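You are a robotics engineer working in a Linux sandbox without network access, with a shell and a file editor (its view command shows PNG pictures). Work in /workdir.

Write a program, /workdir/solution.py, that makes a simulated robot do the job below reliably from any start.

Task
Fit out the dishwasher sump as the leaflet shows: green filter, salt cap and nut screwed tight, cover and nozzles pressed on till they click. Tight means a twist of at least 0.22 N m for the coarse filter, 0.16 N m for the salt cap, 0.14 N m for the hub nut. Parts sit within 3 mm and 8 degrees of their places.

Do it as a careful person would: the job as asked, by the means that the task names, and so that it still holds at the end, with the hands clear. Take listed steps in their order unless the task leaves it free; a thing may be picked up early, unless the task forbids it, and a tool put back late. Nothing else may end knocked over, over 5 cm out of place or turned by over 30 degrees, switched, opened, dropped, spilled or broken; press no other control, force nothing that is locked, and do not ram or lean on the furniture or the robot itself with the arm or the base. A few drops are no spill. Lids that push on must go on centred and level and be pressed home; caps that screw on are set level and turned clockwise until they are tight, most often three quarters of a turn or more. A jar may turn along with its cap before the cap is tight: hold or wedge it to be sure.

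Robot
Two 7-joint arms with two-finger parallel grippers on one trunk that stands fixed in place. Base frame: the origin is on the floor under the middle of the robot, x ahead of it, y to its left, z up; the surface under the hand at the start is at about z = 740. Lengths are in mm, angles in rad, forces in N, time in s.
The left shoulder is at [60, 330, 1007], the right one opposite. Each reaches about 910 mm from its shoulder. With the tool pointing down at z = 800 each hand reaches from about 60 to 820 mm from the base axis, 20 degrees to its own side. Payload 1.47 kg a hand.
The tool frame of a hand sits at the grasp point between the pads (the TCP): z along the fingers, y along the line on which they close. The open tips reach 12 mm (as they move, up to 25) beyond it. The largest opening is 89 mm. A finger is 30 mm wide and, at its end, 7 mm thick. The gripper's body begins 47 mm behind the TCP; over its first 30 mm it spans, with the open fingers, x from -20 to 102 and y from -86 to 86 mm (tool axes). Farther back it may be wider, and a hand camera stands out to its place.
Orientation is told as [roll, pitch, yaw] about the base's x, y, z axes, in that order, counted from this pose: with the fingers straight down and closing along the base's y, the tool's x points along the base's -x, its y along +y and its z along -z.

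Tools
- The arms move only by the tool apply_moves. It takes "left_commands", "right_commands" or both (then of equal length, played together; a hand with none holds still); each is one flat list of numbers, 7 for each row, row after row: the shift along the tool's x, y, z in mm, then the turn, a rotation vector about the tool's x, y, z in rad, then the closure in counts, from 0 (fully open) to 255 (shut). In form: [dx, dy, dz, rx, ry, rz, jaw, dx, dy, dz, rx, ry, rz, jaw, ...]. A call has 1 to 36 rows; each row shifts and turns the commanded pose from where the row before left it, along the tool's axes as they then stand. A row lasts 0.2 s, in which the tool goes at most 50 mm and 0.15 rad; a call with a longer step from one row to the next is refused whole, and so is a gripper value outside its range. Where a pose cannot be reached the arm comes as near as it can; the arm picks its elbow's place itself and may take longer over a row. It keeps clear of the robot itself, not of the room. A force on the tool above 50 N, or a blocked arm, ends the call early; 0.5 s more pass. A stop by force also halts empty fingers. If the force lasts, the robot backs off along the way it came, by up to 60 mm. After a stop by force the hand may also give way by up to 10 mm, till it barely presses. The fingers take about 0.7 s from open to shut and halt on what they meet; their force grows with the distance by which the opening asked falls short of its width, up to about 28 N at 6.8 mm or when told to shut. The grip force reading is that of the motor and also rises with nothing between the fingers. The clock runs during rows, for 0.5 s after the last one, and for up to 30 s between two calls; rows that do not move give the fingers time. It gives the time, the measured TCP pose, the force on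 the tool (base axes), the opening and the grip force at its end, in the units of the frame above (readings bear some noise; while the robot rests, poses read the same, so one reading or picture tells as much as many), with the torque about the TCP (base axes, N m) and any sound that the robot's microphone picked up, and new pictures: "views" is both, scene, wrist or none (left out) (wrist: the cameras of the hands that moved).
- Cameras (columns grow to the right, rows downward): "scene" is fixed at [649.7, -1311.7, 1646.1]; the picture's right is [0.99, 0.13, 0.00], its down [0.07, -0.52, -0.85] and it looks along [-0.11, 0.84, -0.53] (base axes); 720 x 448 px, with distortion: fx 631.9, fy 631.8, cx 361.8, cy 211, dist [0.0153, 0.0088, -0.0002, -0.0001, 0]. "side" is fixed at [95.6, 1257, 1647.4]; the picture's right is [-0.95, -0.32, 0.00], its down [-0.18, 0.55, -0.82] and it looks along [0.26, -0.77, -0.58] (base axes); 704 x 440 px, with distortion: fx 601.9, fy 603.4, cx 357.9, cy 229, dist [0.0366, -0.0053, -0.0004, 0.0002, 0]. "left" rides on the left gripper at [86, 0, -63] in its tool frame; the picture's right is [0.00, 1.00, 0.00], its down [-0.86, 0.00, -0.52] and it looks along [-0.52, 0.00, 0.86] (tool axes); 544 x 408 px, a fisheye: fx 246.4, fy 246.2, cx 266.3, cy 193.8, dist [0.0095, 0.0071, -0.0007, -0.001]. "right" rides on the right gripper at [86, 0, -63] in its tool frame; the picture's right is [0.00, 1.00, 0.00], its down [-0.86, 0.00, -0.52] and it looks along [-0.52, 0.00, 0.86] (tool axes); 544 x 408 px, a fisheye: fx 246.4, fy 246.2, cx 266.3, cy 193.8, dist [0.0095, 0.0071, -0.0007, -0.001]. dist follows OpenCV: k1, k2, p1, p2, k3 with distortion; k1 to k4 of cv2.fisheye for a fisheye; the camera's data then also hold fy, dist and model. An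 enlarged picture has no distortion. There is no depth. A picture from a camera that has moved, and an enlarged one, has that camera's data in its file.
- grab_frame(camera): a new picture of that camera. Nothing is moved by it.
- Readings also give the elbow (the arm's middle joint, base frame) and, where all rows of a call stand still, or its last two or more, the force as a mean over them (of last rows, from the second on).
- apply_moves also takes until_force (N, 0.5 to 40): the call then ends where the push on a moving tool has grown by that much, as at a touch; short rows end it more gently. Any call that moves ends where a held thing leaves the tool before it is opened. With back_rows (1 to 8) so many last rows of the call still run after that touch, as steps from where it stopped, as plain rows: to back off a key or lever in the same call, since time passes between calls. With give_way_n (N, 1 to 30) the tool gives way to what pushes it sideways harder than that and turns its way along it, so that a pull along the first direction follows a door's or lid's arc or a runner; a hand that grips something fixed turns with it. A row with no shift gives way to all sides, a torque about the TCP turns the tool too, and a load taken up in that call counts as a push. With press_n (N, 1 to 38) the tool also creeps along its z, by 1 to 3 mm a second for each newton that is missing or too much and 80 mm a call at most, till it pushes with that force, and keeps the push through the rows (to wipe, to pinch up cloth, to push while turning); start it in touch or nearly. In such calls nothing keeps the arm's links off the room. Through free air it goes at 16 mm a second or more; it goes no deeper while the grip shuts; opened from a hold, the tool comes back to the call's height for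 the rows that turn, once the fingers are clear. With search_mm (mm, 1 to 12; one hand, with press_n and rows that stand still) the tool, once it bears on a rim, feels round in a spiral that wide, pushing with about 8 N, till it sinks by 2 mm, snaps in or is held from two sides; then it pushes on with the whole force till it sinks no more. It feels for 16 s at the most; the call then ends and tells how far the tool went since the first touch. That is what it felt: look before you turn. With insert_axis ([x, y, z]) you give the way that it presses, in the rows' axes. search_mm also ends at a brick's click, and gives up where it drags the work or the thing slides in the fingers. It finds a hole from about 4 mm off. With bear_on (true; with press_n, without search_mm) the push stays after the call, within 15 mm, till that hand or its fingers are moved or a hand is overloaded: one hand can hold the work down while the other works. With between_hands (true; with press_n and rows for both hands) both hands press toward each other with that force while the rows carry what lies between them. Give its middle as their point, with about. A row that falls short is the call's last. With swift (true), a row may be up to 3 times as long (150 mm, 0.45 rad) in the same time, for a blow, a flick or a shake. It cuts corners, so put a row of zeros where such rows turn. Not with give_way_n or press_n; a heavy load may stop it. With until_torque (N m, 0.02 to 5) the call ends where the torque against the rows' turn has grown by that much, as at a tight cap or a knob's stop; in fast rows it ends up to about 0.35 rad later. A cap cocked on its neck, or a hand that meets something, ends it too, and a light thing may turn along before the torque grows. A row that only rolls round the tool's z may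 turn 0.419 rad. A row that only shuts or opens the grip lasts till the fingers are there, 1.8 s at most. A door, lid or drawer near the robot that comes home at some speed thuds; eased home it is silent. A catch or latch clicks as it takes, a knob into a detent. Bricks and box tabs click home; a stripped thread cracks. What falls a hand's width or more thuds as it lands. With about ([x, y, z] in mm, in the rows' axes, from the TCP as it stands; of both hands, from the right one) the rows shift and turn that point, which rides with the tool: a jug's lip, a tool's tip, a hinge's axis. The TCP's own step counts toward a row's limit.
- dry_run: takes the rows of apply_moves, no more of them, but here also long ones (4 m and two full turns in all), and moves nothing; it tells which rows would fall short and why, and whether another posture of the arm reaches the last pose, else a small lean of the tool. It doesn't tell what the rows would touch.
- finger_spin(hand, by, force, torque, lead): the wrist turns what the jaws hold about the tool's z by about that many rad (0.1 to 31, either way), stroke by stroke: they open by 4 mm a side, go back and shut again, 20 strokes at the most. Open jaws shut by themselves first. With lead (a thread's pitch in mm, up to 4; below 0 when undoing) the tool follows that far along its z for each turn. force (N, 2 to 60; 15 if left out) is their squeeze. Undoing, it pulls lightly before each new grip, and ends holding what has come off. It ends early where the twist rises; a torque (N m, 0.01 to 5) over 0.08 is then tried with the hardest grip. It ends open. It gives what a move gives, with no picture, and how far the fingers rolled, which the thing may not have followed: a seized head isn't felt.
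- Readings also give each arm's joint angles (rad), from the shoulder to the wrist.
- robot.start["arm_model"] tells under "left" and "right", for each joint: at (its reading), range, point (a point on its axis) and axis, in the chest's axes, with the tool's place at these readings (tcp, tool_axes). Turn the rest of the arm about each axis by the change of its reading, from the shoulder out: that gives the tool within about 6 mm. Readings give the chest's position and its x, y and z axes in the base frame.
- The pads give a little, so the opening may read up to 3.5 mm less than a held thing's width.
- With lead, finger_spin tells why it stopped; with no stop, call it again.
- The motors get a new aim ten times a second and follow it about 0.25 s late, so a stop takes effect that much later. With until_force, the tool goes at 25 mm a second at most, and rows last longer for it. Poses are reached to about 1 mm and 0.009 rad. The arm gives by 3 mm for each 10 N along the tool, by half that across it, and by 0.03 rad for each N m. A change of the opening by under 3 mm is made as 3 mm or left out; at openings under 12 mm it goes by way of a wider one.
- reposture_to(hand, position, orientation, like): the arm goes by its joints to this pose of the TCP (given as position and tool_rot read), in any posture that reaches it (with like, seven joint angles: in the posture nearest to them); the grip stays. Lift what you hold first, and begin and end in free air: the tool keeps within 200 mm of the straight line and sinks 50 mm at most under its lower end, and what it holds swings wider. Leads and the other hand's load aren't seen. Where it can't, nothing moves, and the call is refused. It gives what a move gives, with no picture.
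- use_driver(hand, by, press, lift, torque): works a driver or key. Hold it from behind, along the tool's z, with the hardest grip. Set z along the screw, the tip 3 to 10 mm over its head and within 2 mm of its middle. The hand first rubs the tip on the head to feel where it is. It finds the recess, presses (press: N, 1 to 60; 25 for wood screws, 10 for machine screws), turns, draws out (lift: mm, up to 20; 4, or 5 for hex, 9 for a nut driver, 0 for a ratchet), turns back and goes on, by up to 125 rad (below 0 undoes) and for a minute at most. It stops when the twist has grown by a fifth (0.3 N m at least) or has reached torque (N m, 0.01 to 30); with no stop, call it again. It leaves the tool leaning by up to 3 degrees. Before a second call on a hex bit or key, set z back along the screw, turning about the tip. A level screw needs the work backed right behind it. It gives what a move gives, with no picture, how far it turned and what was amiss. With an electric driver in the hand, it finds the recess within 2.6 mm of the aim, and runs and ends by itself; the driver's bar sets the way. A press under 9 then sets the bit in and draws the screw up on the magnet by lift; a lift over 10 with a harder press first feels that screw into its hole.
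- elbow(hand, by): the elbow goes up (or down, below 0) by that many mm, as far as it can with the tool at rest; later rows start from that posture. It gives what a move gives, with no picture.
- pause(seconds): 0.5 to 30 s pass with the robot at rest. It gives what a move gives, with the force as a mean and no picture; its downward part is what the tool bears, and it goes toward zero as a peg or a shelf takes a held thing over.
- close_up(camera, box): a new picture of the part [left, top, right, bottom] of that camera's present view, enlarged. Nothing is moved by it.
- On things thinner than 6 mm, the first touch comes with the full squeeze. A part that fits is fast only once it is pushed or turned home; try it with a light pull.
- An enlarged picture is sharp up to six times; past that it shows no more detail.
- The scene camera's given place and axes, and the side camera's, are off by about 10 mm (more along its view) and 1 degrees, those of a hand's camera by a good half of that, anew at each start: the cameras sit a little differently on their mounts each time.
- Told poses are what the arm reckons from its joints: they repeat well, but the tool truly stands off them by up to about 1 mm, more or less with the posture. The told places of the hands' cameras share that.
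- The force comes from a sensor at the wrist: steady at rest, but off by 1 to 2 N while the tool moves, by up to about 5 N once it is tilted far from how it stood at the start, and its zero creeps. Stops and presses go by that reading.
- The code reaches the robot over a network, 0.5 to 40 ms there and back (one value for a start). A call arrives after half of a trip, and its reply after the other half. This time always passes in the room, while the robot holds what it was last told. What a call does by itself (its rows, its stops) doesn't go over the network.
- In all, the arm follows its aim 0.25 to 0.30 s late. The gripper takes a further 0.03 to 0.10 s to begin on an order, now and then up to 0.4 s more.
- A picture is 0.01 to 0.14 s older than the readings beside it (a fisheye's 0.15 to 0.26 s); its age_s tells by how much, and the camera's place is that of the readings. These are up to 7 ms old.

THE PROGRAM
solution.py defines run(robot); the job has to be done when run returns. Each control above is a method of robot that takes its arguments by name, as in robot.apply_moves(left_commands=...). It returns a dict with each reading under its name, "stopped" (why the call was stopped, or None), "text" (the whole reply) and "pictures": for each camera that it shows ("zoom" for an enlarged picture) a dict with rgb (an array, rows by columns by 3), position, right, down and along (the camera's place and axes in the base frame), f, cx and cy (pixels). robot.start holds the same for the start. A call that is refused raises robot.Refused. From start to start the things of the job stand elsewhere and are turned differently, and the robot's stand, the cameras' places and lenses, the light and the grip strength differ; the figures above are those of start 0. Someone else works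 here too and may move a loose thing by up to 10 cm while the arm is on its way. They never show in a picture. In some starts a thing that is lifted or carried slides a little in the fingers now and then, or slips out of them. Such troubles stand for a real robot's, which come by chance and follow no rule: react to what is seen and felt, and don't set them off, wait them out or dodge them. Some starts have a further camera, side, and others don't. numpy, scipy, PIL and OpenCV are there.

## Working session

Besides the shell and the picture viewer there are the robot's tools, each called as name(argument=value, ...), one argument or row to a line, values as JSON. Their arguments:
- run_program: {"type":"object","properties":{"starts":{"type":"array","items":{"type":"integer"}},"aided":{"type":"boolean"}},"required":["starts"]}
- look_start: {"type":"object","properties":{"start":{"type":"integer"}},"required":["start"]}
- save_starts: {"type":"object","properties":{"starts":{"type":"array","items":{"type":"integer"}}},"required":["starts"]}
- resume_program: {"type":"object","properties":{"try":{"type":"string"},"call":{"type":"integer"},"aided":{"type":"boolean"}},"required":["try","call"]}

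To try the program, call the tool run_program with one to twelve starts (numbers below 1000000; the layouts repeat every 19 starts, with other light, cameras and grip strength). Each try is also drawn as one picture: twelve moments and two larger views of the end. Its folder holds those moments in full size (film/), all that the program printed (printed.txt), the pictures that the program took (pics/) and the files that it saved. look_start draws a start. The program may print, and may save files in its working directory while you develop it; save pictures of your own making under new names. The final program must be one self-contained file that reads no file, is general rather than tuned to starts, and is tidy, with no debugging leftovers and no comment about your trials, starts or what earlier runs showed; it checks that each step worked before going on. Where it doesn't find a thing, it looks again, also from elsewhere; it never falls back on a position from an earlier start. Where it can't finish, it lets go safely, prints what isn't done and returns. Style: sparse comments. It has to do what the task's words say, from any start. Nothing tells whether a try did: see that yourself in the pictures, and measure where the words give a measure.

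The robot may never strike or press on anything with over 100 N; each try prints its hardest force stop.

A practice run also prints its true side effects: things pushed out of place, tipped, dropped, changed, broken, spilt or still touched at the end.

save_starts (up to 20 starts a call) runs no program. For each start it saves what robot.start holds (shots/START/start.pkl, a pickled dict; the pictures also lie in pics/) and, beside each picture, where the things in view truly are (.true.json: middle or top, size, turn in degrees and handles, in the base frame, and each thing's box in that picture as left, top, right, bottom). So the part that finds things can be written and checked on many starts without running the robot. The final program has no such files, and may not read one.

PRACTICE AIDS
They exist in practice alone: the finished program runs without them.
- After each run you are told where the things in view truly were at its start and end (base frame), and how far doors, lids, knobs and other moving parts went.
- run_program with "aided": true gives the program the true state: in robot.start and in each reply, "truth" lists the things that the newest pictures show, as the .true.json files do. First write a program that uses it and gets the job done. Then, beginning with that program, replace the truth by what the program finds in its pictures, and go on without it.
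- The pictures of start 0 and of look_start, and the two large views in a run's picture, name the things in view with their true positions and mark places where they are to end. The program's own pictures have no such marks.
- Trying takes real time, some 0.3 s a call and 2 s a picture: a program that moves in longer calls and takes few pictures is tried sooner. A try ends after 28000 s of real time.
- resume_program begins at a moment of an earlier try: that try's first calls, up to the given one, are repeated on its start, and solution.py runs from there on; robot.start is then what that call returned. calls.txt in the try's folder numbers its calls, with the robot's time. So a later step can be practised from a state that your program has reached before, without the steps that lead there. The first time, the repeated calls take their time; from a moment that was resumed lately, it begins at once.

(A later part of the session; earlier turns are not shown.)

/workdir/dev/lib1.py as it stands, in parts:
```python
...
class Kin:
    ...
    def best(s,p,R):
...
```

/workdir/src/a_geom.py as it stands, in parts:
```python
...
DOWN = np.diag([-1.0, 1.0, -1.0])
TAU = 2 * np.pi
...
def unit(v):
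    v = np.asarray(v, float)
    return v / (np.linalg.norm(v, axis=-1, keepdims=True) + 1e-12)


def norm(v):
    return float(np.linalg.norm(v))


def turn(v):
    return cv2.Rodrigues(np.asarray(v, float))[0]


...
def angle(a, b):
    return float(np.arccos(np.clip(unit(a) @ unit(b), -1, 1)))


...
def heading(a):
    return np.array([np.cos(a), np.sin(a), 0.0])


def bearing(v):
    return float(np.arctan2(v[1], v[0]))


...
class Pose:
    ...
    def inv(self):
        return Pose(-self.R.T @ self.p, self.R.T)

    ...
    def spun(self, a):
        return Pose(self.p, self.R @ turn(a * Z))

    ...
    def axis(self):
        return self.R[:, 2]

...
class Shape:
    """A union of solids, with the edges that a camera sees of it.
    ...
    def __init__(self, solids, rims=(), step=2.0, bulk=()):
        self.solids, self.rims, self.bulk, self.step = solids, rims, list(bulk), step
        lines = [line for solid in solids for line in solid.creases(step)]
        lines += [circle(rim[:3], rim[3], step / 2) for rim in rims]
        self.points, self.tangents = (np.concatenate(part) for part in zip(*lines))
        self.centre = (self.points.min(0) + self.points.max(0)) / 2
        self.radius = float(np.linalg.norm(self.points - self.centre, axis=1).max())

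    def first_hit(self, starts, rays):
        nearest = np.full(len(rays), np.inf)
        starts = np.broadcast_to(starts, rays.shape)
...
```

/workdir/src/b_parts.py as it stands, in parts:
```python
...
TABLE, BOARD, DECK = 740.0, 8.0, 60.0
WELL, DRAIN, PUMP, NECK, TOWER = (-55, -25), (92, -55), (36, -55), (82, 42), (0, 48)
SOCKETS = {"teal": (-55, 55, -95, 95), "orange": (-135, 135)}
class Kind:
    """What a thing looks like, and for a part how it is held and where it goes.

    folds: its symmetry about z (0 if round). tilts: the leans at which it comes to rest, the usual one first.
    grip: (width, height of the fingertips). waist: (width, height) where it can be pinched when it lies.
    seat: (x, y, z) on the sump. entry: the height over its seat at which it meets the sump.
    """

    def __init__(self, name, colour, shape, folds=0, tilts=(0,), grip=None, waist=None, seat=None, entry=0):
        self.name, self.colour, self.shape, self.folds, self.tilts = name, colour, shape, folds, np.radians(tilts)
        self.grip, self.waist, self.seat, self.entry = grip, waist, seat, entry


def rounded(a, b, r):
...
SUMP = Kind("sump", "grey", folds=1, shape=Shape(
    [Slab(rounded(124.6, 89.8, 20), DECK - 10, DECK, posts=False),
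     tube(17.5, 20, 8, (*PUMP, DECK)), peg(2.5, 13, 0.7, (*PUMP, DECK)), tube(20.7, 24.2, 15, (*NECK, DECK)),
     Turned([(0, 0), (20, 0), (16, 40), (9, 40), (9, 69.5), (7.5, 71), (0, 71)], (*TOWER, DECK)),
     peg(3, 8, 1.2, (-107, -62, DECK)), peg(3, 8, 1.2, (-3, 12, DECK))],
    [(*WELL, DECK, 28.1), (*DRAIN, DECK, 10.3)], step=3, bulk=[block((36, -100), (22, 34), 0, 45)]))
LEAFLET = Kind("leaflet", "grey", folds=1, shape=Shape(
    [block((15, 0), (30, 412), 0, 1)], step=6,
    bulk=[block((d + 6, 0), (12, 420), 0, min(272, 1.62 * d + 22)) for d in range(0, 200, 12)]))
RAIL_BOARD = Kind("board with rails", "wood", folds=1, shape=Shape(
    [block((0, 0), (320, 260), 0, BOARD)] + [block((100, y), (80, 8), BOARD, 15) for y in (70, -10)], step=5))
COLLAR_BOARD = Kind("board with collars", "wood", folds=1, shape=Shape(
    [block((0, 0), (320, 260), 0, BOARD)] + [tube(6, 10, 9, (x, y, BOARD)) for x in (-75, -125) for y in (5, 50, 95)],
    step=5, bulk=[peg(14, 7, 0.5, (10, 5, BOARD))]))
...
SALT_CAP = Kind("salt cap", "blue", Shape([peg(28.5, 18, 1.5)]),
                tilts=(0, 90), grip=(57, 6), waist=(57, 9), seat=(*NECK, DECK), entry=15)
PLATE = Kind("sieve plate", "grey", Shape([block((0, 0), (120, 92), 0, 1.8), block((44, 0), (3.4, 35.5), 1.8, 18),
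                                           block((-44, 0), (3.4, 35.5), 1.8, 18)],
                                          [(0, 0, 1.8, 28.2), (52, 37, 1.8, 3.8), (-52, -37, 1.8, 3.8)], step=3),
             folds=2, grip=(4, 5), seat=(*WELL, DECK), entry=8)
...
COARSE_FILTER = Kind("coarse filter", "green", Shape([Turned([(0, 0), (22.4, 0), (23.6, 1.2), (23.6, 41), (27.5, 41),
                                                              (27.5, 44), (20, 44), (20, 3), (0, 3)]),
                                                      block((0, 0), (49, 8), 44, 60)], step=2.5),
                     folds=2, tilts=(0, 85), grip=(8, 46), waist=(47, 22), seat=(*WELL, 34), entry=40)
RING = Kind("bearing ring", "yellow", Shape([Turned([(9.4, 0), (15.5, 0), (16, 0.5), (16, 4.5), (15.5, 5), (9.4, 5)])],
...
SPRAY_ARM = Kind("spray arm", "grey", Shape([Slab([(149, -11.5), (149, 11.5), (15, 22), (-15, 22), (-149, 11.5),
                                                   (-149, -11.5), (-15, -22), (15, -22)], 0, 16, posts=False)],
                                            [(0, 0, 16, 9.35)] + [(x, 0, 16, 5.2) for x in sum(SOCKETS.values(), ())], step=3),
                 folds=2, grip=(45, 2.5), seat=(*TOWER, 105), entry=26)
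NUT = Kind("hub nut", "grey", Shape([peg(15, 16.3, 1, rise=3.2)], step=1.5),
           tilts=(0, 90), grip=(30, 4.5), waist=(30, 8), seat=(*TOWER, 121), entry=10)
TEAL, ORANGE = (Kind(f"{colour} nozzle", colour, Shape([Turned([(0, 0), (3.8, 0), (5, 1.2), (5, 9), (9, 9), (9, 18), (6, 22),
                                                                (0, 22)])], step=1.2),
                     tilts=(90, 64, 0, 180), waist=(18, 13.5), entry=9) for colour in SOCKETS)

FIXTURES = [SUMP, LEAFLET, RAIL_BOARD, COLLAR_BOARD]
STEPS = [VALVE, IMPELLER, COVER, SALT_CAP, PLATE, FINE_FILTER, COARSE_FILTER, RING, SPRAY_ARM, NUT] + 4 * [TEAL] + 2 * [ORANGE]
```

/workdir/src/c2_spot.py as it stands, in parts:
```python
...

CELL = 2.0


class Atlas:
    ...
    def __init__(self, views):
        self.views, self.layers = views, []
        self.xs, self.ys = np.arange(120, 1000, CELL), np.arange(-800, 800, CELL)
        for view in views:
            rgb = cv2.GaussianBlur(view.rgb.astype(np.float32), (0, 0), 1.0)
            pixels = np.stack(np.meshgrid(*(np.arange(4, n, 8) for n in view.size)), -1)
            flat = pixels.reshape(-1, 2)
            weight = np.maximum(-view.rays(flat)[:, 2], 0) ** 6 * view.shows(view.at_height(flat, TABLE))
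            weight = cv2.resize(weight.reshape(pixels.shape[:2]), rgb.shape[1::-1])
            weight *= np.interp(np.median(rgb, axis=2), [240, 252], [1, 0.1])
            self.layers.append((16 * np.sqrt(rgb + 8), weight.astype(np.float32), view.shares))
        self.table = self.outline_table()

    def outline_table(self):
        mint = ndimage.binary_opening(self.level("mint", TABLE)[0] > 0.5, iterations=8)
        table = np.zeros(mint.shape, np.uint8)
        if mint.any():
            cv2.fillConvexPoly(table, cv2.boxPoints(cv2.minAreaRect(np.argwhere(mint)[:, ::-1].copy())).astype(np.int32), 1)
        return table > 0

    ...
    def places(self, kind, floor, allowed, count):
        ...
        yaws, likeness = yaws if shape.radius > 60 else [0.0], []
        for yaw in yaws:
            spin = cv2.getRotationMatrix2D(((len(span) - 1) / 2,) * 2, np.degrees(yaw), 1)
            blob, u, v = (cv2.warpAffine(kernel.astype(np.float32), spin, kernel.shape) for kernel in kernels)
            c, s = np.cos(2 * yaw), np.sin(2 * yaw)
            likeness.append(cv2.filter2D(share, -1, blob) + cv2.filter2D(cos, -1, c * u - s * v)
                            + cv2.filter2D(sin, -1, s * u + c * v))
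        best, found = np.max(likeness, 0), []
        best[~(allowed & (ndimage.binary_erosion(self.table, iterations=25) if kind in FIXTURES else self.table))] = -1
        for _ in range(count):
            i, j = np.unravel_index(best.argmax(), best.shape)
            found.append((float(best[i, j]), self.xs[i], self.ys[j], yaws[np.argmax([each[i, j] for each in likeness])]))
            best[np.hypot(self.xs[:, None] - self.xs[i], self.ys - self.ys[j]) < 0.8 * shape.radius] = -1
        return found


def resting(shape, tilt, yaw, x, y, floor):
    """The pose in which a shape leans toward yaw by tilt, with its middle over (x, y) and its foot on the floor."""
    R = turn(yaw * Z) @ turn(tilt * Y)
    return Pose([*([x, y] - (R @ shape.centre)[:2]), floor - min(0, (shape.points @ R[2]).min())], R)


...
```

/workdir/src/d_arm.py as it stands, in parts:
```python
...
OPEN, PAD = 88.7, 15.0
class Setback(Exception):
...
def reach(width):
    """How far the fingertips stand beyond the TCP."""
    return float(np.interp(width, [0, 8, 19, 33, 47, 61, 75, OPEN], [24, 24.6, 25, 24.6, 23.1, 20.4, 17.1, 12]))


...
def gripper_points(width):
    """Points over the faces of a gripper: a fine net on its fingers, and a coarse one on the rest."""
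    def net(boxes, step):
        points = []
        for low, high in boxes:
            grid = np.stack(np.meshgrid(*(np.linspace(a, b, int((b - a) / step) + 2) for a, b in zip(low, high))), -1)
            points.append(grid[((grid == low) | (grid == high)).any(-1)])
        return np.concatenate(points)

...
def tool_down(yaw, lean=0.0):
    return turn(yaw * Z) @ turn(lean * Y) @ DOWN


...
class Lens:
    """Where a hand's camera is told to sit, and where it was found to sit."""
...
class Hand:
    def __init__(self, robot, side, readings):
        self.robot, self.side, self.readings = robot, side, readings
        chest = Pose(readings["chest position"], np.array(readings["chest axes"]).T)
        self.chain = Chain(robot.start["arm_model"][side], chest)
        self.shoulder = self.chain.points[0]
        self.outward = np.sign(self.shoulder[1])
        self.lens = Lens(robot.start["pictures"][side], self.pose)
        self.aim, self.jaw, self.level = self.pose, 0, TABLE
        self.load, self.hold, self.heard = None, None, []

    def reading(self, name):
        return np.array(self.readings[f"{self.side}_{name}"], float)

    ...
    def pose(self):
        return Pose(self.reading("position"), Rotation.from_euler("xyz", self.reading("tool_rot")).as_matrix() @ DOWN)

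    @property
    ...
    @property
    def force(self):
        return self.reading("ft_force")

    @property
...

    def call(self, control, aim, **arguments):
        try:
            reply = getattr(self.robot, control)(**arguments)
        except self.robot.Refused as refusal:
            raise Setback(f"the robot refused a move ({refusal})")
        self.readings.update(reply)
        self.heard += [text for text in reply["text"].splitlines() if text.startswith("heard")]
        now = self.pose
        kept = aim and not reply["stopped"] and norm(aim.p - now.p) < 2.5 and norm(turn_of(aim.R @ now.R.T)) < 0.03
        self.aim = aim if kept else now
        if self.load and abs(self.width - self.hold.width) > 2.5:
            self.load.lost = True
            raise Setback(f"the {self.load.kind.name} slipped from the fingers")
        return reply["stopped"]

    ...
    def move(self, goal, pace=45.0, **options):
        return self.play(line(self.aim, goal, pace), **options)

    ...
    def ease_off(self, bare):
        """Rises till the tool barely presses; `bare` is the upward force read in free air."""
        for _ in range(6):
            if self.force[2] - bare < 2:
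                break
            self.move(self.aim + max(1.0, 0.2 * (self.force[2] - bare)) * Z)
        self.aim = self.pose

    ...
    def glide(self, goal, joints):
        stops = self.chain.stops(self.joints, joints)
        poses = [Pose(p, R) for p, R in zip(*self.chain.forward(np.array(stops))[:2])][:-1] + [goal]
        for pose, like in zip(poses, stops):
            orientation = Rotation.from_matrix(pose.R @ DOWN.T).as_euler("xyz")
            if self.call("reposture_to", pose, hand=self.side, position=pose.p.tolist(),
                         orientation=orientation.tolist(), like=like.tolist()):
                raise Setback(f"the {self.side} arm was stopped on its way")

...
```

```bash
cd /workdir && python3 - <<'E'
import re
p='src/a_geom.py'; s=open(p).read()
s=s.replace("""        self.radius = float(np.linalg.norm(self.points - self.centre, axis=1).max())
""","""        self.radius = float(np.linalg.norm(self.points - self.centre, axis=1).max())
        extent = np.concatenate([self.points] + [solid.bounds for solid in solids + self.bulk])
        self.corners = np.array(list(itertools.product(*zip(extent.min(0), extent.max(0)))))
""")
open(p,'w').write(s)

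p='src/b_parts.py'; s=open(p).read()
s=s.replace('''    seat: (x, y, z) on the sump. entry: the height over its seat at which it meets the sump.
    """

    def __init__(self, name, colour, shape, folds=0, tilts=(0,), grip=None, waist=None, seat=None, entry=0):
        self.name, self.colour, self.shape, self.folds, self.tilts = name, colour, shape, folds, np.radians(tilts)
        self.grip, self.waist, self.seat, self.entry = grip, waist, seat, entry
''','''    seat: (x, y, z) on the sump. entry: the height over its seat at which it meets the sump.
    thread: (pitch, turns, the twist that it needs, the twist that it is given).
    """

    def __init__(self, name, colour, shape, folds=0, tilts=(0,), grip=None, waist=None, seat=None, entry=0, thread=None):
        self.name, self.colour, self.shape, self.folds, self.tilts = name, colour, shape, folds, np.radians(tilts)
        self.grip, self.waist, self.seat, self.entry, self.thread = grip, waist, seat, entry, thread
''')
s=s.replace("seat=(*NECK, DECK), entry=15)","seat=(*NECK, DECK), entry=15, thread=(4, 1.5, 0.16, 0.32))")
s=s.replace("seat=(*WELL, 34), entry=40)","seat=(*WELL, 34), entry=40,\n                     thread=(4, 0.75, 0.22, 0.42))")
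s=s.replace("seat=(*TOWER, 121), entry=10)","seat=(*TOWER, 121), entry=10, thread=(2, 4.5, 0.14, 0.26))")
s=s.replace("FIXTURES = [SUMP, LEAFLET, RAIL_BOARD, COLLAR_BOARD]","SOCKET = Shape([], [(0, 0, 9, 5.2)])\n\nFIXTURES = [SUMP, LEAFLET, RAIL_BOARD, COLLAR_BOARD]\nNOZZLES = {TEAL: SOCKETS[\"teal\"], ORANGE: SOCKETS[\"orange\"]}")
open(p,'w').write(s)

p='src/c2_spot.py'; s=open(p).read()
s=s.replace("CELL = 2.0\n","CORNER, EXTENT, CELL = np.array([120, -800]), np.array([880, 1600]), 2\n")
s=s.replace("self.xs, self.ys = np.arange(120, 1000, CELL), np.arange(-800, 800, CELL)","self.xs, self.ys = (np.arange(low, low + size, CELL) for low, size in zip(CORNER, EXTENT))")
s=s.replace("        self.table = self.outline_table()\n","")
s=s.replace("    def outline_table(self):","    def table(self):")
s=s.replace("        best[~(allowed & (ndimage.binary_erosion(self.table, iterations=25) if kind in FIXTURES else self.table))] = -1","        best[~allowed] = -1")
open(p,'w').write(s)

p='src/d_arm.py'; s=open(p).read()
s=s.replace("""        self.lens = Lens(robot.start["pictures"][side], self.pose)
        self.aim, self.jaw, self.level = self.pose, 0, TABLE
        self.load, self.hold, self.heard = None, None, []
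""","""        self.home = Pose((250, 520 * self.outward, 1060), tool_down(1.2 * self.outward))
        self.offset = np.zeros(3)
        self.lens = Lens(robot.start["pictures"][side], self.pose)
        self.aim, self.jaw = self.pose, 0
        self.load, self.hold, self.clicks = None, None, 0
""")
s=s.replace("""        return Pose(self.reading("position"), Rotation.from_euler("xyz", self.reading("tool_rot")).as_matrix() @ DOWN)
""","""        turned = Rotation.from_euler("xyz", self.reading("tool_rot")).as_matrix()
        return Pose(self.reading("position") + self.offset, turned @ DOWN)
""")
s=s.replace("""    def force(self):
        return self.reading("ft_force")
""","""    def push(self):
        return self.reading("ft_force")[2]

    @property
    def twist(self):
        return self.reading("torque")[2]
""")
s=s.replace("""        self.heard += [text for text in reply["text"].splitlines() if text.startswith("heard")]
""","""        self.clicks += sum("heard" in text and ("snap" in text or "click" in text) for text in reply["text"].splitlines())
""")
s=s.replace("""            if self.force[2] - bare < 2:
                break
            self.move(self.aim + max(1.0, 0.2 * (self.force[2] - bare)) * Z)""","""            if self.push - bare < 2:
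                break
            self.move(self.aim + max(1.0, 0.2 * (self.push - bare)) * Z)""")
s=s.replace("position=pose.p.tolist(),","position=(pose.p - self.offset).tolist(),")
s=s.replace("""    def call(self, control, aim, **arguments):""","""    def raised(self, pose, level):
        \"\"\"The pose lifted to this level, and drawn in as far as the arm's length asks.\"\"\"
        if level <= pose.p[2]:
            return pose
        pose = pose + (level - pose.p[2]) * Z
        wrist = pose.p - 230 * pose.axis - self.shoulder
        excess = norm(wrist[:2]) - np.sqrt(max(700 ** 2 - wrist[2] ** 2, 0))
        return pose + -max(excess, 0) * unit(wrist * [1, 1, 0])

    def call(self, control, aim, **arguments):""")
open(p,'w').write(s)
E
cat > src/e_plan.py <<'E'


# ---------------------------------------------------------------- planning

class Thing:
    """A thing in the room. Once it is fitted, it rides on its base."""

    def __init__(self, kind, pose):
        self.kind, self.place, self.base, self.lost, self.drawn = kind, pose, None, False, None

    @property
    def pose(self):
        return self.base.pose @ self.place if self.base else self.place

    def put(self, pose, base=None):
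        self.place, self.base, self.lost = base.pose.inv() @ pose if base else pose, base, False

    @property
    def centre(self):
        return self.pose(self.kind.shape.centre)

    @property
    def tilt(self):
        return angle(self.pose.axis, Z)

    def relief(self):
        corners = self.pose(self.kind.shape.corners)
        if self.drawn is None or np.abs(corners - self.drawn[0]).max() > 0.7:
            low = np.clip(corners.min(0)[:2] - CORNER, 0, EXTENT - 1).astype(int)
            high = np.clip(corners.max(0)[:2] - CORNER + 2, 1, EXTENT).astype(int)
            heights = self.kind.shape.relief(self.pose, *(np.arange(a, b) for a, b in zip(CORNER + low, CORNER + high)))
            self.drawn = corners, np.s_[low[0]:high[0], low[1]:high[1]], heights
        return self.drawn[1:]


class Terrain:
    """The height of things seen from above, on a grid of 1 mm."""

    def __init__(self, things, floor=TABLE):
        self.plain = np.full(EXTENT, floor, np.float32)
        for thing in things:
            cells, heights = thing.relief()
            self.plain[cells] = np.maximum(self.plain[cells], heights)
        self.grown = {0: self.plain}

    def height(self, points, margin=0):
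        if margin not in self.grown:
            half = round(0.42 * margin + 0.1)
            square = cv2.dilate(self.plain, np.ones((2 * half + 1,) * 2, np.uint8))
            self.grown[margin] = cv2.dilate(square, cv2.getStructuringElement(cv2.MORPH_CROSS, (3, 3)), iterations=margin - half)
        cells = np.clip(np.rint(points[..., :2] - CORNER), 0, EXTENT - 1).astype(int)
        return self.grown[margin][cells[..., 0], cells[..., 1]]

    def gap(self, points, margin):
        """How far the points stay above everything within `margin` of them."""
        return (points[..., 2] - self.height(points, margin)).min(-1)


class Stance:
    """A pose of the tool, reached from `lead` away, with the jaws at `width` and opening by `gape`."""

    def __init__(self, tool, width, gape=0.0, cost=0.0, lead=0 * Z):
        self.tool, self.width, self.gape, self.cost, self.lead = tool, width, gape, cost, lead
        self.hold, self.part, self.hand, self.joints = None, None, None, None

    def on(self, part, cost=0.0, lead=0 * Z):
        """This hold, given in a part's frame, with the part at that pose."""
        stance = Stance(part @ self.tool, self.width, self.gape, self.cost + cost, lead)
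        stance.hold, stance.part = self, part
        return stance

    def nets(self):
        both = [gripper_points(round(min(width, OPEN))) for width in {self.width, self.width + self.gape}]
        return [self.tool(np.concatenate(net)) for net in zip(*both)]

    def crowding(self, terrain, shoulders):
        """0 in free air, more beside things, and infinite where the gripper would touch them."""
        fingers, body = self.nets()
        for lead in (0 * Z, self.lead) if self.lead.any() else (0 * Z,):
            if terrain.gap(fingers + lead, 1) < -0.3 or terrain.gap(body + lead, 5) < 2:
                return np.inf
        if min(np.hypot(*(body - shoulder)[:, :2].T).min() for shoulder in shoulders) < 85:
            return np.inf
        return 1.0 * (terrain.gap(fingers, 5) < -0.3) + 1.0 * (terrain.gap(body, 15) < 8)


def pinch(width, point, R, offset, depth):
    """The tool pose that has the point between the pads, `depth` behind the tips and `offset` off their middle."""
    return Pose(point - R @ [offset, 0, reach(width) - depth], R)


def upright_holds(kind, leans):
    """Ways to take a standing part from above, in its own frame."""
    if kind in NOZZLES:
        return [Stance(pinch(18, 13.5 * Z, turn(1.5 * Y) @ DOWN, -12.5, 5.9), 18, gape, cost) for gape, cost in ((12, 0), (6, 1))]
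    width, tips = kind.grip
    sites = {PLATE: [(44, np.pi / 2, width, 0)], COARSE_FILTER: [(0, 0, width, 0)],
             SPRAY_ARM: [(0, 0, width, 0), (45, 0, 41, 1.5), (75, 0, 36.7, 3)]}.get(kind, [(0, 0, width, 0)])
    holds = []
    for (x, yaw, width, cost), lean, offset, gape, flip in itertools.product(sites, leans, (0, 7, -7), (14, 7), (1, -1)):
        foot = tips + (PAD + offset * np.sign(lean)) * abs(np.sin(lean))
        if foot < kind.shape.corners[-1, 2] - 2.8 and (flip > 0 or x):
            tool = pinch(width, np.array([flip * x, 0, foot]), tool_down(yaw, lean), offset, 0)
            holds.append(Stance(tool, width, gape, cost + 8 * abs(lean) + abs(offset) / 7 + 1.2 * (gape < 14)))
    return sorted(holds, key=lambda hold: hold.cost)


def lying_holds(kind, tilt):
    """Ways to take a part that leans toward its x by `tilt`: across its waist, or a nozzle by its ends."""
    width, height = kind.waist
    holds = []
    for side, lean, offset, depth, gape in itertools.product((0, np.pi), np.arange(-6, 7) * 0.175, (0, 6, -6, 11, -11),
                                                             (7.5, 5.5, 4), (12, 6)):
        cost = 2 * abs(lean) + abs(offset) / 8 + (7.5 - depth) / 2 + (gape < 12)
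        R = turn(-tilt * Y) @ tool_down(side, lean)
        holds.append(Stance(pinch(width, height * Z, R, offset, depth), width, gape, cost))
        if kind in NOZZLES and abs(tilt - np.pi / 2) < 0.15:
            R = turn(-np.pi / 2 * Y) @ tool_down(side + np.pi / 2, lean)
            holds.append(Stance(pinch(22, 11 * Z, R, offset, depth), 22, gape, cost + 1))
    return holds


def landing(kind, hold):
    """How to let go of a held part over a flat floor, so that it rests in its usual way or else in another.

    Gives (cost, its pose over the origin), or None.
    """
    points, found = np.concatenate([net[::3] for net in hold.nets()]), []
    for (rank, tilt), sign, slant in itertools.product(enumerate(kind.tilts[:3]), (1, -1), (0, 0.15, -0.15, 0.3, -0.3, 0.42, -0.42)):
        pose = resting(kind.shape, sign * tilt + slant, 0, 0, 0, 0)
        drop = max(0.0, 1 - pose(points)[:, 2].min())
        if drop < 6 and (pose @ hold.tool).axis[2] < -0.4:
            found.append((10 * rank + 8 * abs(slant) + 0.4 * drop, pose + drop * Z))
    return min(found, key=lambda each: each[0], default=None)


def turns_of(kind, pose, count=24):
    """The poses in which a part can't be told from this one, as far as a grip goes."""
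    if kind.folds == 2:
        return [pose, pose.spun(np.pi)]
    if angle(pose.axis, Z) > 0.7:
        return [Pose(pose.p, turn(bearing(pose.axis) * Z) @ turn(angle(pose.axis, Z) * Y))]
    return [pose.spun(TAU * k / count) for k in range(count)]


def vantages(hand, point, distance):
    """Tool poses from which the hand's camera sees the point: (pose, lean, how much farther off than asked)."""
    outward = bearing(point - hand.shoulder)
    leans = [0 * Z, -0.6 * heading(outward + np.pi / 2)] + [0.33 * heading(outward + k * np.pi / 2) for k in range(4)]
    for lean, yaw, farther in itertools.product(leans, outward + np.arange(12) * TAU / 12, (0, 60, 140)):
        R = turn(lean) @ tool_down(yaw)
        ray = R @ turn(-0.1 * Y) @ hand.lens.mount.axis
        yield Pose(point - (distance + farther) * ray - R @ hand.lens.mount.p, R), ray, norm(lean), farther
E
```

```text
(no output)
```

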